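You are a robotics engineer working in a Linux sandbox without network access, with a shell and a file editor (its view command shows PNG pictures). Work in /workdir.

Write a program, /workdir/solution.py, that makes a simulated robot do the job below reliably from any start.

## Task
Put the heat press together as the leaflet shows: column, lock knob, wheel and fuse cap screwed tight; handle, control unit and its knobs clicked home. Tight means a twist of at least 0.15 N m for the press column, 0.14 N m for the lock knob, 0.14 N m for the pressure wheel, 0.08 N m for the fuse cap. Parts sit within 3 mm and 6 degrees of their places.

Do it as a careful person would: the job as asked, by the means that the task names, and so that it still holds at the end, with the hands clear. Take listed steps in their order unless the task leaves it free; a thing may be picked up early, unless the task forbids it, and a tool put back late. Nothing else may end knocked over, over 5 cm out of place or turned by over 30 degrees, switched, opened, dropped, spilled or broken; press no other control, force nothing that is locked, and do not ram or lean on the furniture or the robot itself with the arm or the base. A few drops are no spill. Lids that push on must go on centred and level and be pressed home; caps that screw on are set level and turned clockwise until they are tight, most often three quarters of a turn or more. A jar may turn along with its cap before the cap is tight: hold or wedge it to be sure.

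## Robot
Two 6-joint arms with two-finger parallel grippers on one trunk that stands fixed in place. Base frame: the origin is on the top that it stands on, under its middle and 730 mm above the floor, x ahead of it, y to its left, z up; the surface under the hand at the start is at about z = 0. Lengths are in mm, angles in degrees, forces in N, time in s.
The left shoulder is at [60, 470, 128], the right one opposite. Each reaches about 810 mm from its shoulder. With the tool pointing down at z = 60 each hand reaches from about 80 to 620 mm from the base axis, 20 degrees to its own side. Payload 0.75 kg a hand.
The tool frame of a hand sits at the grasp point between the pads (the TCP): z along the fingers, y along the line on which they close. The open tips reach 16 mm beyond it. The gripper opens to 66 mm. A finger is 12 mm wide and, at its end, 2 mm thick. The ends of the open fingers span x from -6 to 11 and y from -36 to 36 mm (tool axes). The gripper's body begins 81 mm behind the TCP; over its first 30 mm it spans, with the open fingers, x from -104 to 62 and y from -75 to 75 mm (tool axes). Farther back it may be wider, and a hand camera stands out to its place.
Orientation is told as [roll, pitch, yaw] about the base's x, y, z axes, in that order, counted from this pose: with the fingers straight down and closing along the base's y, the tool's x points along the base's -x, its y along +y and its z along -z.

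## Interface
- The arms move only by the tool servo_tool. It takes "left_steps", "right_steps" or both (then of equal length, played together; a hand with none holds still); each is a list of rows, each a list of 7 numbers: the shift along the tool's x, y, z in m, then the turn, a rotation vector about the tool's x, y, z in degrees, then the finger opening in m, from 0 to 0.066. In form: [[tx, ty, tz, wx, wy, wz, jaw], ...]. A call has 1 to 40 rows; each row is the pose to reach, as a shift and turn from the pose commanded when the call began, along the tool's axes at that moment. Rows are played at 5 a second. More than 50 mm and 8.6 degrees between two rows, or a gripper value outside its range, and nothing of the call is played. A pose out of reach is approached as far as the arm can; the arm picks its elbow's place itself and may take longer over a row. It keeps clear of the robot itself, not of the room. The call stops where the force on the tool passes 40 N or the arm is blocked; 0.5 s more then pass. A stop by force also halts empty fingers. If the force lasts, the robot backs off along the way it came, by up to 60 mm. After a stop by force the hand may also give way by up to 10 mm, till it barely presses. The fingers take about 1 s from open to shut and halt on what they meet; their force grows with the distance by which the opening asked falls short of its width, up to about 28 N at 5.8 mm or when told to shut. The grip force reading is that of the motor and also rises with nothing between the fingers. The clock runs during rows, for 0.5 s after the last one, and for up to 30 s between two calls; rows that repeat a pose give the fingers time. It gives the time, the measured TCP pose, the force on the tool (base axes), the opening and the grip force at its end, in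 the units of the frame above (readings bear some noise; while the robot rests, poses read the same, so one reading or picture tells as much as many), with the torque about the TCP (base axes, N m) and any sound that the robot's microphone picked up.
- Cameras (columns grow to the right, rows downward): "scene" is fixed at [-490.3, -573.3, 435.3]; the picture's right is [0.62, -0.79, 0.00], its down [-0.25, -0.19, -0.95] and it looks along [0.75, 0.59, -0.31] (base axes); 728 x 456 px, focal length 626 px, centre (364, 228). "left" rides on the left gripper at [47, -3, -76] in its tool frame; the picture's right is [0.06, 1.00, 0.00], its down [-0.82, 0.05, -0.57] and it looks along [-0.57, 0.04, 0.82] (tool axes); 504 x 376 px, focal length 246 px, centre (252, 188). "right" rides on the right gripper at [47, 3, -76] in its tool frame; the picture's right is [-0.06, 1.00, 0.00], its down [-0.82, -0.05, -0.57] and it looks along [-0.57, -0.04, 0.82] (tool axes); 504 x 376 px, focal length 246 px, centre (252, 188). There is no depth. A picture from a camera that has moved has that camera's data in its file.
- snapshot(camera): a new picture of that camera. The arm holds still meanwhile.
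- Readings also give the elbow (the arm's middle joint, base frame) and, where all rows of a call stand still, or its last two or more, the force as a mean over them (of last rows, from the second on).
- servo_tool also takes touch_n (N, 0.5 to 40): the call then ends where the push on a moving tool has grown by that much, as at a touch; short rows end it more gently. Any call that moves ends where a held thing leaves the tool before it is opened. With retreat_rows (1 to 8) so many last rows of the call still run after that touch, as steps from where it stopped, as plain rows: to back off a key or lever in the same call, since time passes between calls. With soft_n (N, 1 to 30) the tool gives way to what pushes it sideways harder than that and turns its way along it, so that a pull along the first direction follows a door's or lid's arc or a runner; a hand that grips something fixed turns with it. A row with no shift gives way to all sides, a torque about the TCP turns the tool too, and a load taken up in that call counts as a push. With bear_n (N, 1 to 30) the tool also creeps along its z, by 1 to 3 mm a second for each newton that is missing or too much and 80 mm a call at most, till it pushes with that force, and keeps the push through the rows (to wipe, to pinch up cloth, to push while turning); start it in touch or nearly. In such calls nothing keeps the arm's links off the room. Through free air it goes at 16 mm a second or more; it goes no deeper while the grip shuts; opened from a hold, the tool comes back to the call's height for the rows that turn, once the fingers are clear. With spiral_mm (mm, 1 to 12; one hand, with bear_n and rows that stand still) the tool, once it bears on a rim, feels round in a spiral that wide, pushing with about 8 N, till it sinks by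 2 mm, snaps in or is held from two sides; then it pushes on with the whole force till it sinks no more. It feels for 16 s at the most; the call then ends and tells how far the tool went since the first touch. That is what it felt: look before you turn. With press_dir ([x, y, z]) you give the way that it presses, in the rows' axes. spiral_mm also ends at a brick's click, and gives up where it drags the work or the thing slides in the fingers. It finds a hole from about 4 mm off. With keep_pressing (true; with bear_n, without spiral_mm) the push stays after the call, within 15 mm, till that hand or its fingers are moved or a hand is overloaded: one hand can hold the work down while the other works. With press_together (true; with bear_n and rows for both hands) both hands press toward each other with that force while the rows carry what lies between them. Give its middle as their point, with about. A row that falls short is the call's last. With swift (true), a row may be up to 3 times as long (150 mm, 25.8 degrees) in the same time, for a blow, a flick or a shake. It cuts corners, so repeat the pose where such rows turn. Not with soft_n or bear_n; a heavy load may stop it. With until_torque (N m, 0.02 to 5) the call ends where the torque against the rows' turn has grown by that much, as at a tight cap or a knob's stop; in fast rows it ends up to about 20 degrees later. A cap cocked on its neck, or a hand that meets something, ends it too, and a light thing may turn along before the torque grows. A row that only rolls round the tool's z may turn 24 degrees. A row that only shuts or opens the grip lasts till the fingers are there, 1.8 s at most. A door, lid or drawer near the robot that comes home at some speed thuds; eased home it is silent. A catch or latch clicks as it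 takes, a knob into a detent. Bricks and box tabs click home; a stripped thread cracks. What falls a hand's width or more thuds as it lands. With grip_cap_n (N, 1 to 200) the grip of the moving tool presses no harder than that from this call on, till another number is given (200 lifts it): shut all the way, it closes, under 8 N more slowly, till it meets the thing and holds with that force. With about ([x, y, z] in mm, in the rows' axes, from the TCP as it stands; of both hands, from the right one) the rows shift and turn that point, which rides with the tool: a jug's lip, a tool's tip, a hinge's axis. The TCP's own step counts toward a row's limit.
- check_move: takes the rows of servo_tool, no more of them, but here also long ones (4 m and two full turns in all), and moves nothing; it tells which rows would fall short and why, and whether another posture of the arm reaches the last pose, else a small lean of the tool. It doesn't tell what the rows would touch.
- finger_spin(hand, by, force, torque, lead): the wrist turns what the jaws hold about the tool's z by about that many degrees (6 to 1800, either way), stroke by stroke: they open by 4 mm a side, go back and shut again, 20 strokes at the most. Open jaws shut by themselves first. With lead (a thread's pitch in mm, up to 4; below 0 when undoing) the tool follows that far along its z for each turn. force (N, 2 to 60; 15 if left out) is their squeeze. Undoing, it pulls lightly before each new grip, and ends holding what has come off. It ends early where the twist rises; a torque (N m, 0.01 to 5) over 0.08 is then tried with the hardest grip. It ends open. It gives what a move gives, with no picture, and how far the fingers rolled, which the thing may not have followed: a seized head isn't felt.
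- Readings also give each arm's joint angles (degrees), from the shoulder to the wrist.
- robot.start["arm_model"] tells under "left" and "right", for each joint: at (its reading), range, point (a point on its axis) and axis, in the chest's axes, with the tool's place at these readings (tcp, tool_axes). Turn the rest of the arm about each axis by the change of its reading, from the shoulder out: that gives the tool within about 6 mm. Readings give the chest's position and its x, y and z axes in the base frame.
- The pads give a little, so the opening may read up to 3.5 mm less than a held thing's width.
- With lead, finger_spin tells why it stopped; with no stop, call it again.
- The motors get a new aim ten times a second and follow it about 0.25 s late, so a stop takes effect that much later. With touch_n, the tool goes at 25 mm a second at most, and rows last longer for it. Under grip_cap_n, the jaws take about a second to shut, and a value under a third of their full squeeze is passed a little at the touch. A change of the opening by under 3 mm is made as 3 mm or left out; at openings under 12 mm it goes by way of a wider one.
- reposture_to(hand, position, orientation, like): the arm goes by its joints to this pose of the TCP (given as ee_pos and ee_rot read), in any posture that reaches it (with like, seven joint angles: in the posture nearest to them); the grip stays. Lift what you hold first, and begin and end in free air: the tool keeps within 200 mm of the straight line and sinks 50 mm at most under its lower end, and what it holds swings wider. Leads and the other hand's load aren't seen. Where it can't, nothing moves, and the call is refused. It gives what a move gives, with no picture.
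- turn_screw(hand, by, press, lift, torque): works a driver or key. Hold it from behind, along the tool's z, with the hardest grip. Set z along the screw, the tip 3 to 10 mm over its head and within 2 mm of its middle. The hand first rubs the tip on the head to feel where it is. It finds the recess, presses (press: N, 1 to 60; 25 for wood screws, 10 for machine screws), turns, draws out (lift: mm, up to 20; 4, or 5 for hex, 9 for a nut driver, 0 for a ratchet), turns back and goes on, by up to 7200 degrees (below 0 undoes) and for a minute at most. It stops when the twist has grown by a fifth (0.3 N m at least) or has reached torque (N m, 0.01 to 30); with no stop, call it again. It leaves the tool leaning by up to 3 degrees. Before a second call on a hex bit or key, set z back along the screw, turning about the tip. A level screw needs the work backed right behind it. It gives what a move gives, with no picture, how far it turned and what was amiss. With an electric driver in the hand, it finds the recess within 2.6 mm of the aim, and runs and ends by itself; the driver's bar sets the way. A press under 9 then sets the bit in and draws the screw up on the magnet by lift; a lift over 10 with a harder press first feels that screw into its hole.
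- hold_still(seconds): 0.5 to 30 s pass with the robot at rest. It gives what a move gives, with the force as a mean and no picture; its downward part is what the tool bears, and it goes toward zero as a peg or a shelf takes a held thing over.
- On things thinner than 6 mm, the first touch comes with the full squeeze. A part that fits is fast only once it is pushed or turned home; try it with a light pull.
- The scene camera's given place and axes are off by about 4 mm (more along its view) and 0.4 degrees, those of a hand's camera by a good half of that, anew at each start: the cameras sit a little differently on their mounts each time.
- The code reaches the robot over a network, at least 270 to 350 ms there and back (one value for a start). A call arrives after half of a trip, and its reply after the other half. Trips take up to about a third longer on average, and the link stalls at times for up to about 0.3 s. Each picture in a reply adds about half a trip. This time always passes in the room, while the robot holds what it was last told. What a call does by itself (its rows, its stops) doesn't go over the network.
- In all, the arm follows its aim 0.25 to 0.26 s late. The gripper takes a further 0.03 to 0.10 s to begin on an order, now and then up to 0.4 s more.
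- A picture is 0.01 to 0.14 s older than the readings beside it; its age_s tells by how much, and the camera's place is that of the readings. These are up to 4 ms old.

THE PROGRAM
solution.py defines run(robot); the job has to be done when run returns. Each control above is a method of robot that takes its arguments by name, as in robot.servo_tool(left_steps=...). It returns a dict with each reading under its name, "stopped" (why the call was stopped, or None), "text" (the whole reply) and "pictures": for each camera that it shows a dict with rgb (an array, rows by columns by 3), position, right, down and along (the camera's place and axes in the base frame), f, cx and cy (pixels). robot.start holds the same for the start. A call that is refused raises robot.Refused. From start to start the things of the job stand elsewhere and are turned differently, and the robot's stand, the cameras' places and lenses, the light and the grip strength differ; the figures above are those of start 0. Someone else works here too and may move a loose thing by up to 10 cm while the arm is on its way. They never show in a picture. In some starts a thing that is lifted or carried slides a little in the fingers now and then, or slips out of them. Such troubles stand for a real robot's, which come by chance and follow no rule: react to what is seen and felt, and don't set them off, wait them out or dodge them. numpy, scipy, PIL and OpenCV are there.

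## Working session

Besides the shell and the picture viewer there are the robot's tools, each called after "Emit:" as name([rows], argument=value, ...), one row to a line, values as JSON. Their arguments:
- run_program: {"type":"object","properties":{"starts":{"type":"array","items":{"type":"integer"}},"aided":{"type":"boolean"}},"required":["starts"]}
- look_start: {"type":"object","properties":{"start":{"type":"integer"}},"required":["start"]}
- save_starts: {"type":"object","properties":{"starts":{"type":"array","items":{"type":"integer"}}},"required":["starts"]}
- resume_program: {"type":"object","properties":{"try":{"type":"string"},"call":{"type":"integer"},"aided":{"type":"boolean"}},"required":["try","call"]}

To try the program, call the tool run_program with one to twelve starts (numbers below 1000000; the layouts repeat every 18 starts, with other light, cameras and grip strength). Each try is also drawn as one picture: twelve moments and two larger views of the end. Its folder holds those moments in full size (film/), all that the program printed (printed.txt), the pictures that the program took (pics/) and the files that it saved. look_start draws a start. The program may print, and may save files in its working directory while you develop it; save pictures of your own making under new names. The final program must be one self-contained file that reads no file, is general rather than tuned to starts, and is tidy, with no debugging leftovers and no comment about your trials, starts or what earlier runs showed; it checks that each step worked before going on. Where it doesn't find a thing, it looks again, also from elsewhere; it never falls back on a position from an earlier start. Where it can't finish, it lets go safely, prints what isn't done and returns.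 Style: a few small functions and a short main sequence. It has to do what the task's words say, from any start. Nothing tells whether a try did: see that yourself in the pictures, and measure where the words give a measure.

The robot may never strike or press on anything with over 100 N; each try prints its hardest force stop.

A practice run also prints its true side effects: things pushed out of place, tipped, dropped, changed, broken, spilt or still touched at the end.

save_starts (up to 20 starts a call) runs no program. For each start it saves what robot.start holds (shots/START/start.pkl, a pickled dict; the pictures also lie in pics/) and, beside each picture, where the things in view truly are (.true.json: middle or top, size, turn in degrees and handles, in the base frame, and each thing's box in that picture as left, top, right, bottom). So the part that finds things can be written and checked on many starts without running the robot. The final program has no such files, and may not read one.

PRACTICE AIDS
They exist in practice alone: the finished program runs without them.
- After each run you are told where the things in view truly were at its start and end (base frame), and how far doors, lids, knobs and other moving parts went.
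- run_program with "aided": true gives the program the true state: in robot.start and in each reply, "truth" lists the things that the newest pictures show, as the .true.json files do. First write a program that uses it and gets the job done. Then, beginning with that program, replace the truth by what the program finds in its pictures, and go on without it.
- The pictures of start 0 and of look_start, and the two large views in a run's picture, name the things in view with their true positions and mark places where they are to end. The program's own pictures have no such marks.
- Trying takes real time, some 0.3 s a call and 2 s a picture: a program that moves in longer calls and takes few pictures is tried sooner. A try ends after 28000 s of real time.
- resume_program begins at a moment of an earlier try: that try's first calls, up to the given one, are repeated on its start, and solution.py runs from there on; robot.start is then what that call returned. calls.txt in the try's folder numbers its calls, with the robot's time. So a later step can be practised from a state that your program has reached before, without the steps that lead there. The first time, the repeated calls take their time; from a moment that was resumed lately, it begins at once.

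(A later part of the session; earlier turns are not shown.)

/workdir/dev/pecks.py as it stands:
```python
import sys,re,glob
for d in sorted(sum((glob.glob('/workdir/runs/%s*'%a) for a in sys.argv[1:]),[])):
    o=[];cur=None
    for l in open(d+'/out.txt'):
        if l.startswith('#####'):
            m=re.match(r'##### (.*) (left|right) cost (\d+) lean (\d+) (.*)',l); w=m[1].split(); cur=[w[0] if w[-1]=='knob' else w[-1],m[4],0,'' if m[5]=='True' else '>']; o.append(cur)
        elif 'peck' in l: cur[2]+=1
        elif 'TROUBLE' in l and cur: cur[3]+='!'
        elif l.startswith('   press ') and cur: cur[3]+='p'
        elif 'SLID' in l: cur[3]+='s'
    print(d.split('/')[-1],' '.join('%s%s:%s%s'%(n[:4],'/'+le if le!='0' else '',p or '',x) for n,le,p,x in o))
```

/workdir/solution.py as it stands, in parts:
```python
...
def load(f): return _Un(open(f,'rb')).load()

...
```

```bash
cd /workdir && cp -r src src_bak_ctx11; cat dev/seg.sh; cat dev/e12.py; cat dev/hooks.py; dev/seg.sh 037_start46 '##### press arm' 'TROUBLE' '' 170 | head -120
```

```text
#!/bin/bash
# dev/seg.sh RUN 'start pattern' 'end pattern' [grep -E filter] : first such segment, compact
awk -v a="$2" -v b="$3" '$0~a{p=1} p{print} p&&$0~b{exit}' /workdir/runs/$1/out.txt | grep -v check_move | grep -E "${4:-.}" | sed 's/  */ /g; s/\[ /[/g; s/ \]/]/g; s/-0\. /0 /g; s/-0\.\]/0]/g; s/\. / /g; s/\.\]/]/g' | cut -c1-${5:-150}
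RESUME=None
def guarded(f,*a):
    try: f(*a); return True
    except Exception:
        import traceback; P(traceback.format_exc()[-900:])
def run(robot):
    robot,scene=begin(robot,RESUME); t0=_time.time()
    if not RESUME:
        if not guarded(find_all,scene): return
        for h in scene.hands: P(h.errors)
        checkpoint(scene,'found')
    bad=False
    for part in LEAFLET_ORDER:
        if part in scene.fitted or bad and PARTS.index(part)<PARTS.index(UNIT): continue
        if not guarded(persist,scene,install,part):
            P('!!!!! GAVE UP',part.name)
            if PARTS.index(part)>=PARTS.index(UNIT) or not guarded(persist,scene,back_off): break
            bad=True; continue
        if part in (LOCK,CAP) and LOCK in scene.fitted and not guarded(persist,scene,square_head): P('!!!!! GAVE UP squaring')
        checkpoint(scene,part.name+' real %d cpu %d'%(_time.time()-t0,_time.process_time()))
    else: P('ALL DONE')
    guarded(persist,scene,back_off); import resource; P("RSS",resource.getrusage(0).ru_maxrss//1024)
# ======== dev hooks (not part of the final program)
import pickle as _pk, time as _time, os as _os
np.set_printoptions(suppress=True,linewidth=220,precision=2)
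_out=None
def P(*a):
    global _out
    if _out is None: _out=open('out.txt','w')
    print(*a,file=_out,flush=True)
_scene=[]
class Rec:
    def __init__(s,r): s._r=r; s.start=r.start; s.Refused=r.Refused; s.n=0; s.log=[('start',{},r.start)]; s.truth={t['name']:t for t in r.start.get('truth') or []}
    def __getattr__(s,k):
        f=getattr(s._r,k)
        def g(**kw):
            s.n+=1
            if k=='snapshot' and _scene: _os.makedirs('ck',exist_ok=True); save((_scene[0],s.truth,s.n-1),'ck/%d.pkl'%(s.n-1))
            try: d=f(**kw)
            except s.Refused as e: P('   REFUSED',s.n,k,str(e)[:300]); raise
            s.truth.update({t['name']:t for t in d.get('truth') or []})
            x=[l for l in d['text'].split('\n') if not l.startswith(('right_','left_','chest','left joints','right joints','truth','time_s','taken','stops so far'))]
            if x and k!='check_move': P('   [%d %s t=%s]'%(s.n,k,d.get('time_s')),' / '.join(x)[:400])
            return d
        return g
    def __reduce__(s): return (dict,())
    def dump(s): _pk.dump(s.log,open('rec.pkl','wb'))
def tpose(robot,name):
    t=robot.truth[name]; return shift(t['centre'][0],t['centre'][1],t['foot_top_z'][0])@turn(z=t['yaw'])
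def tstr(robot,name):
    t=robot.truth.get(name); return t and '%s %s yaw %s tilt %s z %s'%(name,t['centre'],t['yaw'],t['tilt'],t['foot_top_z'])
def overlay(view,items,s=2,crop=(0,0,504,260),others=(),text=''):
    im=view.image*(1-.5*(cv2.morphologyEx(view.hidden,cv2.MORPH_GRADIENT,np.ones((2,2)))[...,None]*np.array([-4,1,1])))
    im=cv2.resize(np.clip(im,0,255).astype(np.uint8),None,fx=s,fy=s,interpolation=cv2.INTER_CUBIC); C=inverse(view.camera)
    for i,(shape,T) in enumerate(items):
        o=visible_outline(view,shape,C@T,[(a,C@b) for a,b in list(others)+items[:i]+items[i+1:]])
        if len(o.points)<2: continue
        g,sc=nearest_edges(view,o,1.5)
        for uv,a,b in zip(o.pixels,g,sc): cv2.circle(im,tuple(np.round(((uv+.5)*s-.5)*8).astype(int).tolist()),6,(0,255,0) if b>.25 and abs(a)<1 else (255,0,255),-1,cv2.LINE_AA,3)
    im=im[int(crop[1]*s):int(crop[3]*s),int(crop[0]*s):int(crop[2]*s)].copy()
    if text: cv2.rectangle(im,(0,0),(7*len(text),13),(0,0,0),-1); cv2.putText(im,text,(1,10),0,.38,(255,255,0))
    return im
def sheet(ims,cols=2,out='view/m.png'):
    ims=list(ims)
    while len(ims)%cols: ims.append(ims[0]*0)
    cv2.imwrite(out,np.vstack([np.hstack(ims[i:i+cols]) for i in range(0,len(ims),cols)])[...,::-1])
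def _vget(s): d=dict(s.__dict__); d['image']=np.clip(d['image']*.85+.5,0,255).astype(np.uint8); return d
def _vset(s,d): s.__dict__.update(d); s.image=d['image'].astype(np.float32)/np.float32(.85)
View.__getstate__=_vget; View.__setstate__=_vset
class _Pk(_pk.Pickler):
    def persistent_id(s,o): return o.__name__ if isinstance(o,type) and globals().get(o.__name__) is o and o.__module__==View.__module__ else None
class _Un(_pk.Unpickler):
    def persistent_load(s,n): return globals()[n]
def save(o,f): _Pk(open(f,'wb')).dump(o)
def load(f): return _Un(open(f,'rb')).load()

_T={'base':'heat press base'}; _shots=[]; _robot=[None]
def truepose(part):
    t=_robot[0].truth.get(_T.get(part.name,part.name))
    if t is None: return None
    if t['tilt']>60: return pose(t['centre'])@turn(y=90)@pose(-part.top/2)
    return shift(t['centre'][0],t['centre'][1],sum(t['foot_top_z'])/2-t['size'][2]/2)@turn(z=t['yaw']+(90 if part in(ARM,UNIT) else 0))
def pstr(T): return '(%.1f %.1f %.1f) yaw %.1f tilt %.1f'%(*T[:3,3],heading(T[:3,0]),angle_between(T[:3,2],UP))
def seen(scene,view,part,guess,result,what='see'):
    r=_robot[0]; t=r.truth.get(_T.get(part.name,part.name)); T=scene.poses.get(part,result.pose)
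    tr=' err %s tilt %s/%.1f'%(np.round(apply(T,(0,0,t['size'][2]/2))-t['centre'],1),t['tilt'],angle_between(T[:3,2],UP)) if t else ''
    P(' %d %s %s q%.2f n%d d%s%s'%(r.n,what,part.name,result.quality,result.count,np.round(to_twist(inverse(guess)@result.pose),1),tr))
    _os.makedirs('o',exist_ok=True)
    cv2.imwrite('o/%04d_%s_%s.jpg'%(r.n,what,part.name.split()[-1]),overlay(view,[(scene.shape(part),result.pose)],1.5,(0,0,504,300),text='%d %s %s %.2f'%(r.n,what,part.name,result.quality))[...,::-1])
def _pid(s,o):
    if isinstance(o,Part): return 'part:'+o.name+'2'*(o is TRAYS[1])
    return o.__name__ if isinstance(o,type) and globals().get(o.__name__) is o and o.__module__==View.__module__ else None
_Pk.persistent_id=_pid
_Un.persistent_load=lambda s,n: TRAYS[1] if n=='part:tray2' else next(p for p in PARTS if p.name==n[5:]) if n.startswith('part:') else globals()[n]
def checkpoint(scene,tag):
    r=_robot[0]; P('== CHECKPOINT',tag,'call',r.n); _os.makedirs('ck',exist_ok=True); save((scene,r.truth,r.n),'ck/%d.pkl'%r.n)
def begin(robot,resume=None):
    robot=_robot[0]=Rec(robot)
    if not resume: _scene[:]=[Scene(robot)]; return robot,_scene[0]
    scene,robot.truth,robot.n=load('/workdir/runs/%s/ck/%d.pkl'%resume)
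    for h in scene.hands: h.robot=robot; h.__dict__.setdefault('clicks',0)
    _scene.append(scene); return robot,scene

def played(h,rows):
    with open('plays.txt','a') as f: print(_robot[0].n,SIGN[h.side],PARTS.index(h.load) if h.load else 0,*np.round(np.r_[rows[max(len(rows)-5,0)],rows[-1],h.q,h.force,h.torque],3),file=f)
_ms=[]
def settling(miss,k,tol):
    if k==0: _ms.clear()
    _ms.append('%.1f'%norm(miss))
    if norm(miss)<tol and k>0 or k==7: P('   settle',*_ms)
_tw=[]
def twisting(h,end):
    _tw.append('%.2f/%.1f'%(-h.torque@h.tool[:3,2],abs(h.command[5]-h.q[5])))
    if end: P('   %d twist'%_robot[0].n,*_tw,'w',h.width); _tw.clear()
def tmiss(part):
    a,b=truepose(part),truepose(part.carrier)
    return '' if a is None or b is None else 'TRUE miss %s'%(a-b@part.seat)[:3,3].round(1)
_jd=[]
def judged(part,score=None,frame=None,quality=None):
    if score is not None: return _jd.append((quality*score,score,quality,frame))
    P(' %d locate %s:'%(_robot[0].n,part.name),' | '.join('%.2f s%.2f q%.2f (%.0f %.0f) %s%.0f'%(m,s,q,*apply(T,part.top/2)[:2],'U' if T[2,2]>.5 else 'L',heading(T[:3,0] if T[2,2]>.5 else T[:3,2])) for m,s,q,T in sorted(_jd,key=lambda j:-j[0])[:3])); _jd.clear()
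def surveyed(views): save((views[:12],views[12:],_robot[0].truth),'survey.pkl')
##### press arm left cost 67 lean 20 True
 615 see press arm q0.98 n191 d[0.5 -0.2 0.3 0 0.3 0] err [-11.3 -1 0.5] tilt 0/0.2
 settle 1.4 1.5 0.5
 622 see press arm q0.98 n237 d[0.6 -0.5 0.5 0 0.1 0] err [-11.3 -0.9 0.6] tilt 0/0.2
 at grasp [0.13 -0.04 0.22 0.44 0.06 0.2]
 width 39.6
 625 load press arm q0.88 n211 d[0.1 0 0.2 -0.3 0.2 0.4] err [-11.6 -0.7 0.8] tilt 1/0.6
 627 load press arm q0.98 n212 d[0.1 0 0 0 0 0] err [-9.3 -2.3 1.5] tilt 0/0.4
 627 see base q0.98 n112 d[-0.2 -0.4 -0.3 0 0 0] err [-8.4 -1.5 -0.4] tilt 0/0.1
 settle 2.7 2.3 1.1 1.0 0.4 0.6 0.3
 639 load press arm q0.96 n219 d[0 0 0 0.1 0 0] err [-9.2 -2 1] tilt 1/0.7
 dipped to 34.0/36.6 [1.66 -0.7 33.98]
 641 load press arm q0.96 n223 d[0.1 0 0 0 0 0] err [-9.9 -2.4 1.2] tilt 1/0.6
 peck 0 stuck at 28.3 [-0.03 -1.01 28.13] [13.1 -23.3 2.3]
 642 load press arm q0.96 n223 d[0 0 0 0 0 0] err [-9.9 -2.4 1.2] tilt 1/0.6
 642 see base q0.95 n163 d[0 0 -0.2 0.1 0 0] err [-8.4 -1.5 -0.4] tilt 0/0.1
 settle 1.8 1.5 0.9 0.5 1.0 1.0 0.5 1.3
 658 load press arm q0.97 n220 d[0.2 0 0 0 -1 -0.1] err [-9.9 -1.9 1.8] tilt 1/0.7
 dipped to 25.3/22.6 [0.81 -0.65 25.34]
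 peck 0 stuck at 25.3 [0.82 -0.7 24.71] [-6.7 11.3 -1.5]
 661 load press arm q0.95 n219 d[0 0 0 0 0 0] err [-9.8 -2 1.4] tilt 1/0.7
 661 see base q0.96 n159 d[0.1 -0.1 0 0.1 0 0.1] err [-8.4 -1.5 -0.4] tilt 0/0.1
 settle 2.7 1.4 0.4 1.1 0.6 0.6 0.4 0.8
 673 load press arm q0.93 n211 d[0.7 0 0.1 0 -3.7 -0.1] err [-9.9 -1.7 0.8] tilt 4/4.2
 dipped to 24.7/20.9 [1.49 0.17 24.74]
 peck 1 stuck at 24.7 [0.94 -0.49 20.76] [-9.8 15.5 -1.7]
 677 load press arm q0.95 n207 d[-0.1 0 0 0 0 0] err [-10.3 -1.1 0.5] tilt 4/3.9
 677 see base q0.98 n129 d[0.1 -0.1 -0.4 0.1 0.1 0] err [-8.4 -1.5 -0.4] tilt 0/0.1
 settle 3.5 1.9 1.2 1.4 2.3 0.7 1.6 1.1
 694 load press arm q0.89 n210 d[0.8 0.1 0 0.4 -3.9 -0.3] err [-9.3 -1.9 1.2] tilt 2/1.7
 dipped to 26.7/20.3 [2.02 1.02 26.66]
 peck 2 stuck at 26.7 [2.13 1.46 25.15] [-4.6 9.9 0.2]
 698 load press arm q0.89 n213 d[0.1 0.1 0 0.3 -0.7 -0.1] err [-10.6 -1.7 1.4] tilt 2/1.9
 698 see base q0.94 n88 d[0.1 0 -0.2 0.1 0.1 0.1] err [-8.4 -1.5 -0.4] tilt 0/0.1
 settle 3.6 3.4 3.8 4.1 4.1 5.7 5.4 5.1
 711 load press arm q0.56 n223 d[1.3 0 0 0 -6.3 0] err [-10.6 -1.9 1.3] tilt 6/6.1
 dipped to 35.8/22.3 [5.55 2.65 28.19]
 peck 3 stuck at 28.7 [6.08 1.44 32.37] [-5.1 14 -2.5]
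 714 load press arm q0.65 n223 d[0 0 0 0.1 0 0] err [-10.1 -1.6 1.1] tilt 6/6.2
 714 see base q0.00 n0 d[0 0 0 0 0 0] err [-8.4 -1.5 -0.4] tilt 0/0.1
 settle 2.3 1.4 1.6 0.9 1.2 2.2 0.9 1.7
 729 load press arm q0.68 n222 d[0 0 0 0.1 -0.1 0] err [-10.2 -1.2 1.5] tilt 1/0.8
 dipped to 28.1/24.3 [2.96 0.59 26.73]
 peck 4 stuck at 28.1 [1.74 1.1 27.47] [-4.6 7.7 -1.2]
 732 load press arm q0.64 n219 d[0 0 0 0 -0.2 0] err [-10.1 -1.4 1.2] tilt 1/1.2
 732 see base q0.95 n19 d[-0.1 0 -0.4 0.1 0.1 -0.1] err [-8.4 -1.5 -0.4] tilt 0/0.1
 737 load press arm q0.66 n254 d[0.4 0 0 -0.2 -2.3 0] err [-10.4 -1.4 0.6] tilt 2/1.9
 dipped to 26.1/23.7 [1.89 0.37 26.12]
 peck 5 stuck at 26.1 [3.01 0.99 24.53] [-6.5 14.4 -2.9]
 740 load press arm q0.70 n256 d[0 0 0 0 0 0] err [-10.3 -2 1.6] tilt 1/1.0
 740 see base q0.00 n0 d[0 0 0 0 0 0] err [-8.4 -1.5 -0.4] tilt 0/0.1
 settle 4.0 4.5 2.4 1.3 1.1 1.7 1.1 2.0
 752 load press arm q0.61 n249 d[0.9 0.1 0.1 0.2 -4.4 0.1] err [-10.5 -1.9 0.6] tilt 2/1.5
 dipped to 26.2/21.7 [2.6 -0.19 26.2]
 peck 6 stuck at 26.2 [2.2 -1.44 25.6] [-6.7 15.8 -2.9]
 755 load press arm q0.62 n249 d[-0.2 -0.1 0 0 0.1 0.1] err [-10.1 -1.9 1.2] tilt 1/0.9
 755 see base q0.00 n0 d[0 0 0 0 0 0] err [-8.4 -1.5 -0.4] tilt 0/0.1
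 settle 2.9 0.8 1.2 1.4 0.9 1.2 1.7 0.8
 771 load press arm q0.63 n240 d[0.4 0.1 0 0.1 -1.8 0] err [-10.3 -1.1 1.6] tilt 1/1.1
 dipped to 26.5/21.8 [3.03 0.67 26.47]
 peck 7 stuck at 26.5 [2.28 2.17 25.56] [-4.8 12.9 0]
 774 load press arm q0.66 n237 d[0 0 0 0 -0.4 -0.1] err [-10.4 -2.1 1.7] tilt 1/0.5
 774 see base q0.00 n0 d[0 0 0 0 0 0] err [-8.4 -1.5 -0.4] tilt 0/0.1
 settle 1.8 0.8 1.1 1.5 1.9 0.7 1.2 2.0
 786 load press arm q0.56 n223 d[0.6 0 0 -0.4 -2.3 0.2] err [-10.5 -1.3 0.6] tilt 2/1.9
 dipped to 26.1/22.1 [3.61 1.28 26.13]
 peck 8 stuck at 26.1 [5.12 1.34 25.54] [-2.7 9.6 -0.9]
!!!!! TROUBLE 789 the press arm does not go into its place
```

```bash
cd /workdir && cat dev/plays.py; python3 dev/plays.py 037_start46 626 700
```

```text
import sys; sys.path.insert(0,'/workdir/dev')
from lib import *
import glob
A=np.loadtxt(sorted(glob.glob('/workdir/runs/%s*/plays.txt'%sys.argv[1]))[0],ndmin=2)
for a,b in zip(A,A[1:]):
    if int(sys.argv[2])<=b[0]<=int(sys.argv[3]):
        s='right' if b[1]>0 else 'left'; p=lambda q:joint_frames(s,q)[-1][:3,3]
        print(int(b[0]),'dq',(b[15:21]-a[15:21])[:5],'c-q',(b[9:15]-b[15:21])[:5],'dp',(p(b[15:21])-p(a[15:21])).round(1),'F',b[21:24],'q3 %.0f'%b[17])
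626 dq [ 58.44  17.2  -56.92 -41.11  31.32] c-q [ 0.24 -1.46  0.89 -0.35 -0.58] dp [-112.6 -356.3  135.2] F [ 1.6 -4.6  2.4] q3 44
629 dq [ 0.32 -1.45  5.2   0.   -3.92] c-q [ 0.19 -3.93  0.64 -0.36 -0.6 ] dp [ -3.3  -0.4 -13.7] F [ 12.4 -23.6   2.6] q3 49
630 dq [ 0.04 -0.15 -0.11 -0.25  0.07] c-q [-0.02 -3.38 -0.47 -0.4  -0.16] dp [0.4 0.3 2.2] F [ 3.8 -6.5 -6.9] q3 49
631 dq [-0.01 -0.54 -0.21  0.   -0.02] c-q [-0.02 -3.34 -0.26 -0.4  -0.14] dp [ 0.1 -0.   6.3] F [ 12.2 -23.8   2.8] q3 49
632 dq [-0.   -0.07 -0.06 -0.5   1.25] c-q [ 0.02 -1.59 -0.52 -0.16 -0.57] dp [-0.5  4.6  0.8] F [-2.7  6.2 -4.8] q3 49
633 dq [-0.02 -0.08  0.09  0.35 -0.3 ] c-q [ 0.04 -1.58 -0.67 -0.51 -0.19] dp [-0.5 -1.1  0.1] F [ -6.9  15.4 -11.9] q3 49
634 dq [ 0.    0.12 -0.35 -0.07  0.11] c-q [ 0.01 -1.78 -0.23 -0.37 -0.39] dp [ 0.5 -0.5  0.8] F [-0.4  2.1 -3.9] q3 48
635 dq [-0.01  0.04 -0.08  0.19  0.12] c-q [ 0.03 -1.69 -0.5  -0.58 -0.16] dp [-0.5 -0.1 -0.1] F [-6.1 10.4 -8.5] q3 48
636 dq [-0.   -0.14  0.38 -0.04 -0.39] c-q [ 0.01 -1.52 -0.95 -0.51  0.3 ] dp [ 0.2 -0.1 -0.6] F [-4.   8.5 -8. ] q3 49
637 dq [ 0.02 -0.09  0.37  0.05 -0.38] c-q [-0.01 -1.56 -0.95 -0.54  0.3 ] dp [-0.2 -0.4 -1.1] F [  7.4 -12.8   2.1] q3 49
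638 dq [-0.04  1.62  0.09 -0.15 -0.32] c-q [ 0.05 -0.73 -0.67 -0.51  0.25] dp [  1.9  -1.7 -15.6] F [-5.5 11.7 -6.8] q3 49
640 dq [ 0.11 -0.49  1.94  0.13 -1.5 ] c-q [ 0.12 -3.67  0.35 -0.15 -0.66] dp [-1.7 -0.1 -5.8] F [ 13.1 -23.3   2.3] q3 51
644 dq [ 0.02 -0.87  1.78 -0.05 -1.61] c-q [-0.21 -3.57 -0.   -0.16 -0.28] dp [-0.3  0.3 -1.1] F [  9.  -18.1  -0.4] q3 53
645 dq [-0.02 -0.12 -0.21 -0.15  0.17] c-q [ 0.03 -3.39 -0.37 -0.52 -0.26] dp [0.6 0.4 2.4] F [  6.3 -11.6  -4. ] q3 53
646 dq [ 0.   -0.3  -0.07  0.02  0.07] c-q [ 0.03 -3.59 -0.31 -0.54 -0.32] dp [-0.2  0.2  3.2] F [  7.1 -12.8  -2.4] q3 53
647 dq [ 0.01 -0.06 -0.03 -0.05 -0.05] c-q [ 0.02 -3.73 -0.28 -0.48 -0.28] dp [ 0.2 -0.1  0.8] F [ 2.9 -5.8 -6.4] q3 53
648 dq [ 0.01 -0.44  0.08 -0.   -0.16] c-q [ 0.02 -3.44 -0.36 -0.48 -0.11] dp [-0.1 -0.   3.8] F [ 10.6 -18.6   0.3] q3 53
649 dq [-0.03 -0.05  0.06 -0.32  0.49] c-q [ 0.04 -1.6  -0.65 -0.36 -0.08] dp [0.3 2.4 0.1] F [-4.7  8.5 -9. ] q3 53
650 dq [ 0.01  0.11  0.08  0.29 -0.39] c-q [ 0.   -1.76 -0.66 -0.57  0.24] dp [-0.4 -1.6 -1.6] F [  7.6 -12.6   2.7] q3 53
651 dq [ 0.02 -0.07  0.25 -0.03  0.15] c-q [-0.01 -1.58 -0.83 -0.56  0.02] dp [-0.7  1.1 -0.8] F [-5.5 10.  -8.6] q3 53
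652 dq [-0.02 -0.01  0.19 -0.13 -0.38] c-q [ 0.04 -1.64 -0.77 -0.49  0.16] dp [ 0.9 -0.3 -0.7] F [  7.  -12.6   2.9] q3 53
653 dq [-0.05  0.06 -0.06  0.21  0.3 ] c-q [ 0.06 -1.7  -0.52 -0.63 -0.38] dp [-0.6  0.6 -0.5] F [-5.6 10.3 -8.1] q3 53
654 dq [ 0.02 -0.07  0.11  0.06 -0.45] c-q [-0.   -1.58 -0.7  -0.56  0.14] dp [ 0.2 -1.2  0.2] F [-0.8 -0.1 -3.8] q3 53
655 dq [ 0.03  0.01 -0.05 -0.34  0.34] c-q [-0.02 -1.66 -0.54 -0.26 -0.31] dp [0.3 1.3 0.3] F [ 3.6 -6.4 -0.6] q3 53
656 dq [-0.03  0.    0.01  0.33 -0.54] c-q [ 0.04 -1.65 -0.6  -0.68  0.29] dp [ 0.1 -2.  -0.1] F [ 3.1 -4.9 -1.3] q3 53
657 dq [ 0.07  1.09 -0.1  -0.27  0.17] c-q [-0.06 -0.35 -0.48 -0.41 -0.25] dp [ 0.5 -0.4 -9.6] F [-6.7 11.3 -1.5] q3 53
659 dq [ 0.05 -0.02 -0.11 -0.14 -0.05] c-q [-0.04 -3.49 -0.48 -0.55 -0.03] dp [ 0.2 -0.5  1. ] F [ 4.1 -8.5 -6.3] q3 53
660 dq [ 0.   -0.74  0.08 -0.02 -0.08] c-q [-0.04 -3.33 -0.55 -0.53  0.05] dp [-0.2  0.5  6.6] F [ 10.2 -21.1   0.3] q3 53
663 dq [-0.05 -0.11  0.16  0.02  0.16] c-q [ 0.03 -1.68 -0.52 -0.38 -0.08] dp [-0.2  1.2 -0. ] F [ 5.1 -7.8  0.4] q3 53
664 dq [ 0.03  0.02  0.03  0.22 -0.05] c-q [-0.01 -1.67 -0.61 -0.54  0.02] dp [-0.8 -0.6 -0.5] F [ 2.1 -5.4 -1.2] q3 53
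665 dq [ 0.   -0.    0.04 -0.23 -0.02] c-q [ 0.01 -1.65 -0.63 -0.38  0.03] dp [0.6 0.4 0. ] F [-2.6  4.8 -6.3] q3 53
666 dq [-0.02 -0.07  0.25  0.2  -0.13] c-q [ 0.03 -1.58 -0.83 -0.59  0.12] dp [-0.6  0.1 -0.9] F [  7.2 -11.2   0.9] q3 54
667 dq [-0.    0.05  0.11  0.07 -0.34] c-q [ 0.02 -1.7  -0.69 -0.6   0.18] dp [ 0.2 -0.9 -1. ] F [ 2.9 -8.2 -0.2] q3 54
668 dq [ 0.02  0.06 -0.03 -0.08  0.16] c-q [-0.01 -1.71 -0.55 -0.51 -0.09] dp [-0.1  0.4 -0.4] F [-3.2  4.7 -5.6] q3 54
669 dq [-0.02 -0.01 -0.08 -0.03  0.17] c-q [ 0.03 -1.64 -0.51 -0.53 -0.26] dp [0.1 0.5 0.5] F [-5.1  8.  -7.3] q3 54
670 dq [ 0.05 -0.04  0.16 -0.12 -0.36] c-q [-0.03 -1.61 -0.74 -0.36  0.21] dp [ 0.3 -0.7 -0.2] F [ 0.   1.7 -4.5] q3 54
671 dq [-0.08  0.49  0.04 -0.04 -0.18] c-q [ 0.09  0.04 -0.62 -0.65  0.11] dp [ 1.1 -0.3 -4.8] F [-4.8  7.2  2.3] q3 54
672 dq [ 0.    0.42  0.08 -0.13  0.04] c-q [ 0.09  0.1  -0.71 -0.53  0.07] dp [ 0.3  0.3 -4.4] F [-9.8 15.5 -1.7] q3 54
674 dq [ 0.05  0.01 -0.16 -0.08  0.1 ] c-q [-0.04 -3.53 -0.42 -0.61 -0.18] dp [-0.1 -0.3  0.9] F [  5.5 -12.3  -4.4] q3 54
675 dq [ 0.04 -0.47  0.09 -0.07  0.02] c-q [-0.08 -3.6  -0.5  -0.55 -0.21] dp [-0.4  0.5  4. ] F [ 5.7 -9.3 -6.1] q3 54
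676 dq [-0.04 -0.18  0.15  0.06 -0.1 ] c-q [-0.04 -3.6  -0.66 -0.61 -0.1 ] dp [0.  0.3 0.8] F [  0.   -0.2 -10.7] q3 54
679 dq [ 1.53 -1.6   3.75 -4.79 -2.91] c-q [ 0.19 -3.23 -0.19 -0.77 -0.05] dp [0.2 1.7 0. ] F [ 10.2 -20.4   1.9] q3 58
680 dq [-0.   -0.12  0.01 -0.12  0.16] c-q [ 0.01 -3.05 -0.6  -0.75 -0.25] dp [0.1 0.8 1.1] F [-0.2  2.1 -9.1] q3 58
681 dq [-0.03 -0.03 -0.04 -0.05 -0.07] c-q [ 0.04 -3.23 -0.56 -0.69 -0.17] dp [ 0.5 -0.1  0.6] F [ 4.5 -9.4 -3.8] q3 58
682 dq [ 0.01  0.03 -0.22  0.01  0.18] c-q [ 0.03 -3.44 -0.34 -0.7  -0.35] dp [ 0.  -0.1  0.9] F [  5.1 -11.9  -5.2] q3 57
683 dq [ 0.   -0.06 -0.    0.    0.05] c-q [ 0.03 -3.59 -0.34 -0.7  -0.41] dp [-0.1  0.2  0.5] F [ 2.1 -3.4 -8.2] q3 57
684 dq [ 0.56 -0.15  0.48 -1.    0.05] c-q [-0.   -2.89 -0.23 -0.55  0.24] dp [-2.3  0.1 -0.2] F [  9.1 -17.5  -0.7] q3 58
685 dq [ 0.01  0.06 -0.04  0.2  -0.28] c-q [ 0.   -1.68 -0.55 -0.59  0.06] dp [-0.2 -1.4 -0.4] F [ 2.9 -4.1 -2.1] q3 58
686 dq [ 0.04 -0.02  0.07  0.22  0.54] c-q [-0.03 -1.6  -0.65 -0.86 -0.39] dp [-1.8  1.4 -0.7] F [-2.5  6.5 -6.4] q3 58
687 dq [ 0.05 -0.01 -0.13 -0.83 -0.24] c-q [-0.04 -1.62 -0.45 -0.13 -0.23] dp [ 2.5 -0.2  2. ] F [ 2.2 -3.7 -0.7] q3 58
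688 dq [-0.   -0.05  0.12  0.43 -0.09] c-q [ 0.01 -1.57 -0.71 -0.7   0.01] dp [-1.3 -0.5 -0.7] F [-0.1  2.1 -4.6] q3 58
689 dq [ 0.02 -0.03  0.1  -0.26 -0.24] c-q [-0.   -1.59 -0.68 -0.44  0.16] dp [ 0.8 -0.2  0.2] F [-0.4  1.5 -5. ] q3 58
690 dq [-0.01  0.03 -0.05  0.14  0.23] c-q [ 0.02 -1.66 -0.53 -0.64 -0.15] dp [-0.6  0.4 -0.3] F [-5.5 11.9 -8.7] q3 58
691 dq [ 0.01  0.06 -0.19 -0.01  0.17] c-q [ 0.   -1.69 -0.39 -0.61 -0.3 ] dp [ 0.  -0.1  0.5] F [-3.6  5.5 -4.9] q3 58
692 dq [-0.01  0.67  0.07 -0.47 -0.05] c-q [ 0.02 -0.09 -0.65 -0.45 -0.02] dp [ 1.6  0.3 -6.1] F [-6.7 14.3 -2.1] q3 58
693 dq [ 0.03  0.21 -0.24 -0.14  0.12] c-q [-0.01  0.02 -0.41 -0.31 -0.14] dp [ 0.4 -0.4 -0.5] F [-4.6  9.9  0.2] q3 58
695 dq [ 0.09  0.08 -0.39 -0.04  0.43] c-q [-0.07 -3.57 -0.2  -0.9  -0.51] dp [-0.6 -0.2  1.3] F [  0.    1.6 -10.2] q3 57
696 dq [-0.   -0.39 -0.15 -0.02  0.04] c-q [-0.07 -3.63 -0.05 -0.88 -0.55] dp [ 0.1 -0.   4.6] F [  4.8 -11.5  -5.6] q3 57
697 dq [-0.01 -0.71  0.08 -0.03 -0.17] c-q [-0.07 -3.25 -0.13 -0.85 -0.39] dp [-0.   0.3  6.3] F [ 10.9 -21.1   1.5] q3 57
700 dq [ 1.   -0.07  1.49 -3.29 -1.36] c-q [ 0.16 -1.57 -0.02 -0.67 -0.23] dp [ 1.2 -0.9 -2.8] F [ 3.3 -7.6  1.8] q3 59
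```

```bash
cd /workdir && cat dev/sagfit.py; cat /tmp/s2.py; cat dev/misses.py; python3 dev/misses.py 037; python3 dev/pecks.py 037
```

```text
import sys; sys.path.insert(0,'/workdir/dev')
from off import *
sc=load('runs/037_start46/ck/%d.pkl'%(snaps('037_start46')[0]-1))[0]
R=[]
for run in runs('034','036','037'):
    A=np.loadtxt('runs/%s/plays.txt'%run)
    for a,b in zip(A,A[1:]):
        h=sc.hands[int(b[1]>0)]; c0,c,q=b[3:9],b[9:15],b[15:21]; t=h.frames(q)[-1]
        dq=q-a[15:21]
        if a[1]!=b[1] or np.abs(dq).max()>8 or (t[2,3]-h.frames(a[15:21])[-1][2,3])>15:     # free moves
            R.append((b[2],*(q-c),*(c-c0),*h.give(q,PAD_POINT),*h.give(q,(-15,0,-110)),np.sin((q[1]+UPPER_ARM_BEND)*RAD),np.sin((q[1]+q[2])*RAD),*q))
R=np.array(R); np.save('/tmp/R.npy',R); print(len(R))
import sys; sys.path.insert(0,'/workdir/dev')
from off import *
from scipy.optimize import least_squares
R=np.load('/tmp/R.npy'); L=R[:,0].astype(int); E=R[:,1:7]; M=R[:,7:13]; G=R[:,13:19]; H=R[:,19:25]; up,fo=R[:,25],R[:,26]
def rob(f,x0): s=least_squares(f,x0,loss='soft_l1',f_scale=.1); return s.x,1.48*np.median(np.abs(s.fun))
par={}
for j in range(6):
    m=(np.abs(M[:,j])>.15)&(L==0); s=np.sign(M[m,j])
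    def f(x):
        sag=x[0]*up[m]*(j==1)+x[1]*fo[m]*(j in(1,2))+x[2]*H[m,j]; return E[m,j]-sag+s*(x[3]+x[4]*np.abs(sag))
    par[j],r=rob(f,[1,.5,.3,.2,.5]); print('J%d'%(j+1),m.sum(),par[j],'res %.3f'%r,'old %.3f'%(1.48*np.median(np.abs(f([1.1,.65 if j==1 else .42,0,JOINT_LAG[j],.5])))))
for k,p in enumerate(PARTS[1:17],1):
    o=[]
    for j in (1,2,3,4):
        m=(np.abs(M[:,j])>.15)&(L==k)&(np.abs(G[:,j])>.04); s=np.sign(M[m,j]); x=par[j]
        def f(w):
            sag=x[0]*up[m]*(j==1)+x[1]*fo[m]*(j in(1,2))+x[2]*H[m,j]; return E[m,j]-sag-w*G[m,j]+s*(x[3]+x[4]*np.abs(sag))
        if m.sum()>3: w,r=rob(f,[1.]); o.append('J%d n%3d w %5.2f r %.2f'%(j+1,m.sum(),w[0],r))
    print('%-15s %.1f'%(p.name,p.weight),' | '.join(o))
import sys,re,glob,numpy as np
np.set_printoptions(suppress=True,precision=1,linewidth=200)
D={}
for d in sorted(sum((glob.glob('/workdir/runs/%s*'%a) for a in sys.argv[1:]),[])):
    for l in open(d+'/out.txt'):
        m=re.match(r' *seated\? True \[(.*?)\] ([a-z ]+) \[.*TRUE miss \[(.*)\]',l)
        if m:
            e=np.array(m[1].split(),float); t=np.array(m[3].split(),float); D.setdefault(m[2],[]).append(np.r_[e[:2],e[2]-t[2],e[3:],t[2]])
for k,v in D.items(): v=np.array(v); print('%-15s %2d'%(k,len(v)),'med',np.median(v,0),'sd',v.std(0)[:6],'max',np.abs(v).max(0)[:6])
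press column    20 med [ 0.1 -0.1 -0.7 -0.1  0.1  0.   4.1] sd [0.3 0.3 0.5 0.1 0.1 0. ] max [0.8 0.6 1.3 0.6 0.3 0. ]
spacer tube      9 med [ 0.9  0.1  1.2  0.2 -0.3  0.  -0.1] sd [0.4 0.2 0.4 0.1 0.3 0. ] max [1.6 0.4 1.7 0.3 0.7 0. ]
lower platen     9 med [ 0.1 -0.1  0.8  0.4 -0.2 -0.1 -0.3] sd [0.4 0.3 0.3 0.7 0.4 0.3] max [0.7 0.5 1.5 1.1 0.7 0.6]
silicone pad     9 med [ 0.6  0.2  0.4  0.1 -0.1 -0.   0. ] sd [0.5 0.7 0.2 0.3 0.5 0.2] max [1.1 1.  0.9 0.7 1.2 0.3]
heater head      9 med [ 0.1 -0.1  0.5  0.2  0.1 -0.1  0. ] sd [0.8 0.6 0.3 0.4 0.4 0.2] max [1.9 1.  0.9 1.2 0.7 0.3]
coil spring      9 med [-0.4  0.6  1.4  0.5 -0.1  0.   0. ] sd [0.8 0.4 0.4 0.3 0.3 0. ] max [1.4 1.1 2.4 0.8 0.5 0. ]
press arm        7 med [ 0.2 -0.1  0.3 -0.2 -0.4 -0.   0.5] sd [0.3 0.3 0.4 0.2 0.2 0.2] max [0.6 0.5 0.9 0.4 0.6 0.4]
pressure wheel  14 med [ 0.2 -0.1  0.2 -0.  -0.   0.   2. ] sd [0.3 0.2 0.5 0.2 0.2 0. ] max [0.8 0.3 1.  0.5 0.6 0. ]
lock knob       14 med [ 0.1  0.3 -0.3 -0.  -0.   0.   3.5] sd [0.2 0.1 0.3 0.2 0.2 0. ] max [0.4 0.6 0.7 0.6 0.3 0. ]
handle rod       6 med [-0.3 -0.   0.2  0.  -0.1  0.  -0.5] sd [0.7 0.2 0.5 0.1 0.3 0. ] max [1.4 0.3 0.9 0.2 0.5 0. ]
handle grip      6 med [-0.3  0.1  0.8  0.1  0.5  0.   0. ] sd [0.2 0.6 0.6 1.3 0.3 0. ] max [0.6 1.2 1.1 2.4 0.9 0. ]
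control unit    10 med [0.  0.7 0.1 0.4 0.1 0.  0. ] sd [0.2 0.3 0.2 0.3 0.4 0.1] max [0.3 1.2 0.4 0.8 0.6 0.2]
time knob       10 med [-0.1 -0.  -0.4 -0.1  0.2  0.   0. ] sd [0.2 0.2 0.2 1.1 1.  0. ] max [0.6 0.4 1.  2.9 2.5 0.1]
heat knob       10 med [-0.2  0.1 -0.3  0.2 -0.2  0.   0. ] sd [0.2 0.2 0.5 0.4 0.5 0. ] max [0.7 0.3 1.3 0.9 1.1 0. ]
fuse cap        20 med [ 0.  -0.  -0.1  0.  -0.   0.  -1. ] sd [ 0.1  0.1 12.4  0.1  0.2  0. ] max [ 0.2  0.2 56.5  0.3  0.4  0. ]
037_start38 colu:1 tube:1 plat/20:1s pad:1 head/10:1 spri/10:1s arm:2 whee/10:1 lock/40:1s rod/20:1 grip/50:1 unit:> unit:> unit/10:2 fuse/40:2p time/20:1 heat/20:1 cap:> cap:1
037_start43 colu/20:1 tube/30:1 plat/20:9sssssss! plat/40:9ss! plat/10:3 pad/10:1 head:1 spri:1s arm/10:4 whee/30:1 lock/20:1 rod/30:2 grip/50:1 unit:1 fuse:1p time:1 heat/10:1 cap:1p
037_start45 colu:1 tube/10:1 plat/20:1 pad:1 head:1 spri:1s arm:3 whee/20:1s lock/50:1s rod/40:9! rod/60:! rod/60:! rod/90:! rod/90:! unit:1 fuse/10:1sp!p time:1 heat:1 cap:1p
037_start46 colu/10:1 tube/20:1 plat/30:9sss! plat/10:1 pad/10:2 head/20:1 spri/20:1s arm/20:10! arm/20:10! arm/20:10! arm/20:10! arm/20:10s! unit:> unit:1 fuse/30:1p!p!p time/40:1 heat/30:1 cap/30:1
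037_start48 colu/30:! colu/30:! colu/30:3 tube/30:! tube/30:! tube/30:! tube/30:! tube/30:! unit:1 fuse:1sp time:1 heat/10:1 cap:1
037_start49 colu:1 tube:1 plat/10:1 pad:1 head:1 spri:! spri:1s arm:4 whee/20:1 lock/40:1 rod/30:1 grip/60:1 unit:> unit:1 fuse/40:2p!p!p time/30:1 heat/20:2 cap/30:1
037_start50 colu:1 tube:1 plat:1 pad:1 head/10:1 spri/10:1 arm:! arm:2 whee:1 lock/20:1 rod/20:1 grip/50:1 unit/10:1 fuse/20:2p!p time/20:1 heat/10:1 cap/20:1
037_start51 colu/30:1s tube/30:2 plat:1 pad:1 head/20:1 spri/20:1s arm/40:10s! arm/40:10s!s arm/40:10ss!ss arm/40:11s! arm/40:10ss!s unit:1s fuse:1p time:1 heat:1 cap:1
037_start52 colu/30:1ss tube/30:1 plat/10:2 pad:1 head:1 spri:1s arm/10:2s whee/20:1 lock/40:1 rod/20:1 grip/70:1 unit:1 fuse:1p time:1 heat:1 cap/30:1
037_start53 colu:1 tube:1 plat/10:1 pad:1 head/10:1s spri/10:1 arm:3 whee/30:! whee/10:1 lock/40:2 rod/30:1 grip/80:1 unit:> unit:1s fuse:>s fuse:1p time/40:1 heat/20:1 cap:>s cap:1
```

```bash
cd /workdir; grep -ln "spiral" dev/*.py runs/*/solution.py runs/*/calls.txt 2>/dev/null | head; grep -ln "bear_n\|soft_n" dev/*.py | head; ls runs/037_start46 | head -20; cat dev/off.py; python3 - <<'E'
import json
for s in (10,15):
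    import glob
    f=glob.glob('/workdir/shots/%d/**/*scene*.true.json'%s,recursive=True)[0]
    d=json.load(open(f))
    d=d if isinstance(d,list) else d.get('things',d)
    for t in d:
        if t['name'] in('heat press base','press arm'): print(s,t)
E
```

```text
dev/e4.py
calls.txt
ck
film
film.png
o
out.txt
pics
plays.txt
printed.txt
solution.py
survey.pkl
import sys; sys.path.insert(0,'/workdir/dev')
import lib,json,glob,re,os
from lib import *
lib.P=print; lib.seen=lambda *a:None; lib.judged=lambda *a:None
def ck(run,name):
    for l in open('/workdir/runs/%s/out.txt'%run):
        if l.startswith('== CHECKPOINT '+name): n=int(l.split()[-1]); return load('/workdir/runs/%s/ck/%d.pkl'%(run,n))[0],n
    return None,None
def snaps(run): return [int(l.split()[0]) for l in open('/workdir/runs/%s/calls.txt'%run) if 'snapshot' in l]
def view_at(run,scene,call,width=66):
    f=sorted(glob.glob('/workdir/runs/%s/pics/*.json'%run),key=lambda f:int(f.split('/')[-1].split('_')[0]))[snaps(run).index(call)+3]; pic=json.load(open(f)); pic['rgb']=cv2.imread(f[:-4]+'png')[...,::-1]
    h=scene.hands['right' in f.split('/')[-1]]; h.width=width
    v=View(h,pic)
    if run<'037' and OLDQ: v.q=joint_angles(h.side,picture_pose(pic)@inverse(h.given_mount))
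    return v
OLDQ=[1]
def calls(run,what): return sorted({int(l.split()[0]) for l in open('/workdir/runs/%s/out.txt'%run) if re.match(r' \d+ '+what,l)})
def runs(*p): return sorted(os.path.basename(d) for a in p for d in glob.glob('/workdir/runs/%s*'%a))
Hand.allows=lambda s,tools,jaw: (ORACLE.append(1),max(crowding(apply(t,hand_points(jaw))) for t in tools)<26)[1]
ORACLE=[]
10 {'name': 'heat press base', 'centre': [366.0, 57.0, 25.0], 'size': [240.0, 210.0, 49.0], 'yaw': 99.0, 'tilt': 0, 'foot_top_z': [0.0, 49.0], 'box': [241, 217, 345, 279]}
10 {'name': 'press arm', 'centre': [475.0, 367.0, 18.0], 'size': [40.0, 150.0, 26.0], 'yaw': 0.0, 'tilt': 0, 'foot_top_z': [5.0, 31.0], 'box': [150, 278, 212, 333]}
15 {'name': 'heat press base', 'centre': [351.0, -70.0, 25.0], 'size': [240.0, 210.0, 49.0], 'yaw': -86.0, 'tilt': 0, 'foot_top_z': [0.0, 49.0], 'box': [244, 242, 356, 284]}
15 {'name': 'press arm', 'centre': [475.0, 267.0, 18.0], 'size': [40.0, 150.0, 26.0], 'yaw': 0.0, 'tilt': 0, 'foot_top_z': [5.0, 31.0], 'box': [145, 286, 203, 332]}
```

```bash
cd /workdir; dev/seg.sh 037_start45 '##### handle rod' 'TROUBLE' '' 150 | head -70; dev/seg.sh 037_start43 '##### lower platen' 'TROUBLE' '' 150 | head -50
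```

```text
##### handle rod right cost 84 lean 40 True
 754 see handle rod q0.96 n68 d[1.6 -0.1 -0.2 0 0 0] err [2 8 -0.4] tilt 0/0.1
 settle 1.2 0.2
 760 see handle rod q0.98 n151 d[0.6 -0.1 0.8 0 0 0.1] err [2 8 -0.3] tilt 0/0.1
 at grasp [1.83 0.09 1.31 -0.43 -0.48 0.38]
 width 9.0
 763 load handle rod q0.92 n87 d[0.6 -0.6 0 -0.5 -0.6 -0.1] err [1.3 8.4 -0.1] tilt 0/0.3
 765 load handle rod q0.82 n88 d[0.4 -0.2 0 -0.2 -0.4 -0.1] err [0.8 7.5 -0.5] tilt 1/0.3
 765 see base q0.00 n0 d[0 0 0 0 0 0] err [-0.2 5.6 -0.5] tilt 0/0.1
 765 see press arm q0.88 n72 d[0.1 0.7 0.3 0 -0.1 0.1] err [-0.7 5.8 0.8] tilt 0/0.3
 settle 1.1 0.9 0.8 0.8 0.6 0.6 0.6 0.2
 dipped to 15.2/11.0 [1.74 1.89 15.24]
 peck 0 stuck at 15.2 [1.74 1.83 16.2] [-8.7 -17.8 2.2]
 784 load handle rod q0.91 n88 d[-2 -0.2 0 -0.2 1.8 0] err [0.4 7.1 -1] tilt 2/0.9
 784 see base q0.00 n0 d[0 0 0 0 0 0] err [-0.2 5.8 -0.5] tilt 0/0.1
 784 see press arm q0.86 n82 d[-0.1 0.1 0.4 0 0 0] err [-0.7 5.9 0.8] tilt 0/0.2
 settle 2.3 0.2
 dipped to 15.1/9.2 [0.56 1.34 15.07]
 peck 1 stuck at 15.1 [0.12 0.88 16.03] [-3.3 -6.3 8.6]
 796 load handle rod q0.94 n88 d[-1.1 0.1 0 0.1 1 0] err [0.8 7.1 -1.8] tilt 2/0.5
 796 see base q0.00 n0 d[0 0 0 0 0 0] err [-0.2 5.8 -0.5] tilt 0/0.1
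 796 see press arm q0.80 n82 d[-0.1 0 0.3 0 0 0] err [-0.7 5.9 0.8] tilt 0/0.2
 settle 1.3 0.1
 dipped to 14.7/9.1 [1.28 1.74 14.71]
 peck 2 stuck at 14.7 [1.35 2.52 15.67] [-0.7 -0.1 11.3]
 805 load handle rod q0.89 n91 d[-1.6 0 0 0 1.4 0] err [0.5 7.2 -1.3] tilt 3/1.5
 805 see base q0.00 n0 d[0 0 0 0 0 0] err [-0.2 5.8 -0.5] tilt 0/0.1
 805 see press arm q0.79 n84 d[0 0 0.5 0 0.1 -0.1] err [-0.7 4.9 0.8] tilt 0/0.2
 settle 2.1 0.7 0.6 0.6 0.6 0.4 0.4 0.3
 dipped to 14.8/8.7 [1.4 1.19 14.75]
 peck 3 stuck at 14.8 [2.03 0.31 15.71] [-5.8 -10.7 7]
 825 load handle rod q0.88 n90 d[-1.3 0 0 0 1.2 0] err [0.7 7.2 -1.4] tilt 3/0.4
 825 see base q0.00 n0 d[0 0 0 0 0 0] err [-0.2 5.8 -0.5] tilt 0/0.1
 825 see press arm q0.79 n81 d[0 0.1 0.4 -0.1 0.1 -0.1] err [-0.7 4.9 0.8] tilt 0/0.2
 settle 1.5 0.6 0.6 0.6 0.6 0.5 0.6 0.6
 dipped to 14.4/8.8 [1.43 1.59 14.42]
 peck 4 stuck at 14.4 [0.24 1.73 15.37] [-5.6 -10.9 7.9]
 845 load handle rod q0.86 n94 d[-1.8 0.1 0 0 1.6 0] err [0.1 6.5 -2] tilt 3/0.9
 845 see base q0.00 n0 d[0 0 0 0 0 0] err [-0.2 5.8 -0.5] tilt 0/0.1
 845 see press arm q0.73 n76 d[0 0 0.6 0 0.2 -0.1] err [-0.7 4.9 0.9] tilt 0/0.2
 settle 1.9 0.3
 dipped to 14.1/8.4 [1.45 1.41 14.13]
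 peck 5 stuck at 14.1 [2.58 2.07 15.09] [-1.9 -2.5 11.7]
 857 load handle rod q0.85 n97 d[-2 0.3 0 0.2 1.7 0.1] err [-0.2 7 -3] tilt 4/1.3
 857 see base q0.00 n0 d[0 0 0 0 0 0] err [-0.2 5.8 -0.5] tilt 0/0.1
 857 see press arm q0.78 n71 d[-0.1 0.1 0.2 0 0.2 -0.1] err [-0.8 4.9 0.9] tilt 0/0.1
 settle 2.0 1.4 1.3 1.0 1.3 0.6 1.2 1.3
 dipped to 14.1/8.1 [1.89 1.22 14.13]
 peck 6 stuck at 14.1 [1.51 -0.27 15.09] [-4.4 -7.4 9.1]
 876 load handle rod q0.82 n100 d[-1.1 0.1 0 0.1 0.9 0] err [0.4 6.9 -2.3] tilt 3/0.1
 876 see base q0.00 n0 d[0 0 0 0 0 0] err [-0.2 5.8 -0.5] tilt 0/0.1
 876 see press arm q0.79 n66 d[0 0.1 0.4 0 0.2 -0.1] err [-0.8 3.9 0.9] tilt 0/0.1
 settle 2.6 1.2 1.3 0.6 1.6 0.2
 dipped to 14.0/8.1 [0.72 1.71 14]
 peck 7 stuck at 14.0 [-0.02 3.05 14.95] [-3.8 -7.1 9.5]
 890 load handle rod q0.81 n100 d[-0.2 0.2 0 0.1 0.2 0] err [0.1 7.3 -2.9] tilt 4/1.1
 890 see base q0.00 n0 d[0 0 0 0 0 0] err [-0.2 5.8 -0.5] tilt 0/0.1
 890 see press arm q0.69 n73 d[-0.1 0 0.6 0 0.2 -0.1] err [-1.8 3.9 0.9] tilt 0/0.1
 settle 0.6 0.6 0.4 0.1
 dipped to 14.1/8.0 [1.4 1.36 14.14]
 peck 8 stuck at 14.1 [2.99 0.72 15.1] [-7.3 -13.9 6.4]
!!!!! TROUBLE 903 the handle rod does not go into its place
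##### lower platen left cost 590 lean 20 True
 298 see lower platen q0.99 n275 d[-0.7 -0.3 -1 -0.1 0 0.1] err [-0.5 -7.2 -0.6] tilt 0/0.1
 settle 1.4 0.8
 304 see lower platen q0.94 n299 d[-0.6 -0.1 -0.2 -0.2 0.1 0.1] err [-0.6 -7.2 -0.6] tilt 0/0.1
 at grasp [0.11 -0.76 0.34 -0.35 -0.22 0.45]
 width 56.9
 307 load lower platen q0.65 n281 d[-0.5 -1.4 -0.1 -2.9 1.9 0.8] err [0.9 -6.7 1.8] tilt 4/4.9
 309 see base q0.98 n46 d[0.1 0.6 -0.3 0 0 0.1] err [1.9 -5.5 -0.8] tilt 0/0.2
 311 see base q0.83 n106 d[0.2 0.3 -0.2 -0.2 0 0.1] err [1.9 -5.5 -0.8] tilt 0/0.2
 313 load lower platen q0.77 n284 d[-0.1 -0.1 0 -0.6 0.2 0.1] err [0.3 -6.1 2.6] tilt 3/0.8
 313 see base q0.94 n15 d[-0.1 0 0 0 0 0] err [1.9 -5.5 -0.8] tilt 0/0.2
 settle 0.9 0.8 1.5 0.9 0.3
 SLID 0.7391803718823284 0.9446210784418352
 321 load lower platen q0.94 n279 d[-1.4 0.9 -1.3 0.4 1.5 -0.4] err [-0.6 -6 0.9] tilt 1/1.1
 dipped to 10.3/2.5 [0.78 -0.03 9.61]
 peck 0 stuck at 10.3 [0.77 -0.03 9.57] [-3.2 5.2 10.3]
 325 load lower platen q0.91 n282 d[0 0 0 0 0 0] err [-1.1 -5.1 1.3] tilt 1/0.5
 325 see base q0.89 n8 d[0 0.1 0 0 0 0] err [1.9 -5.5 -0.8] tilt 0/0.2
 settle 2.2 1.3 3.1 1.1 0.8 0.8 0.7 1.6
 338 load lower platen q0.85 n276 d[-0.7 0.1 0.1 0.3 2.7 0.4] err [-0.7 -5.5 1.5] tilt 1/1.1
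 dipped to 10.6/4.3 [3.13 -0.03 10.19]
 peck 1 stuck at 10.6 [2.68 -0.44 10.15] [-3.6 3.4 10.9]
 341 load lower platen q0.94 n277 d[0 0 0 0 0 0] err [-1 -5.1 1.3] tilt 1/0.4
 341 see base q0.92 n11 d[0 0.1 0.1 0 0 0] err [1.9 -5.5 -0.8] tilt 0/0.2
 settle 2.0 0.8 0.8 0.8 1.4 0.7 1.3 0.9
 SLID 0.2644927536231884 0.8122605363984674
 357 load lower platen q0.81 n260 d[-2 0.4 0.5 1.3 9.3 0.5] err [-1.1 -5.6 1.3] tilt 9/8.7
 dipped to 12.3/4.6 [1.94 0.44 7.07]
 peck 2 stuck at 12.3 [2.01 1.29 7.03] [-4.3 11.2 1.6]
 360 load lower platen q0.86 n258 d[0.2 0 0 0.7 0.1 0] err [-0.9 -4.9 0.7] tilt 8/8.4
 360 see base q0.95 n21 d[-0.1 0 0.1 0 0 0.1] err [1.9 -5.5 -0.8] tilt 0/0.2
 settle 3.7 1.5 2.5 1.3 1.4 1.7 1.8 1.4
 SLID 0.6089994234352331 0.8371024580160672
 373 load lower platen q0.84 n420 d[-0.7 0.2 0 1 3.1 -0.1] err [-1 -4.6 1] tilt 2/2.4
 dipped to 10.3/6.3 [3.68 0.52 9.66]
 peck 3 stuck at 10.3 [4.31 -0.31 9.62] [-3.3 9.8 3.5]
 376 load lower platen q0.90 n423 d[0.1 0 0 0 0 0] err [-0.9 -4.6 1.2] tilt 2/1.6
 376 see base q0.97 n36 d[0 0 0.1 0 0 0] err [1.9 -5.5 -0.8] tilt 0/0.2
 settle 4.3 1.5 1.4 2.2 2.0 0.9 0.9 1.2
 SLID 0.36705882352941177 0.6674698795180722
 391 load lower platen q0.67 n414 d[-0.8 0.2 -2.8 0.2 2.7 -0.1] err [-0.3 -4.6 -2.8] tilt 4/2.0
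 dipped to 5.9/4.3 [3.4 1.45 5.84]
 393 load lower platen q0.59 n455 d[-0.1 0.3 0.1 0.3 0.5 0.3] err [-1.1 -4.5 -2.4] tilt 1/2.1
 peck 4 stuck at 7.4 [5.67 1.72 6.23] [-3 -0.3 15.1]
 396 load lower platen q0.69 n458 d[0 0.1 0 0.1 0 0.1] err [-0.6 -4.6 -2.5] tilt 0/2.8
 396 see base q0.77 n34 d[0 0 0 0 0 0] err [1.9 -5.5 -0.8] tilt 0/0.2
 settle 3.0 2.0 1.8 1.2 2.1 1.6 1.0 2.8
 SLID 0.22436077436964957 0.5599762723411098
 413 load lower platen q0.56 n637 d[-3.2 0.1 0.6 0.1 12.7 -0.1] err [-1.4 -4.5 -1.8] tilt 9/11.9
 dipped to 10.4/1.4 [1.1 1.48 3.09]
```

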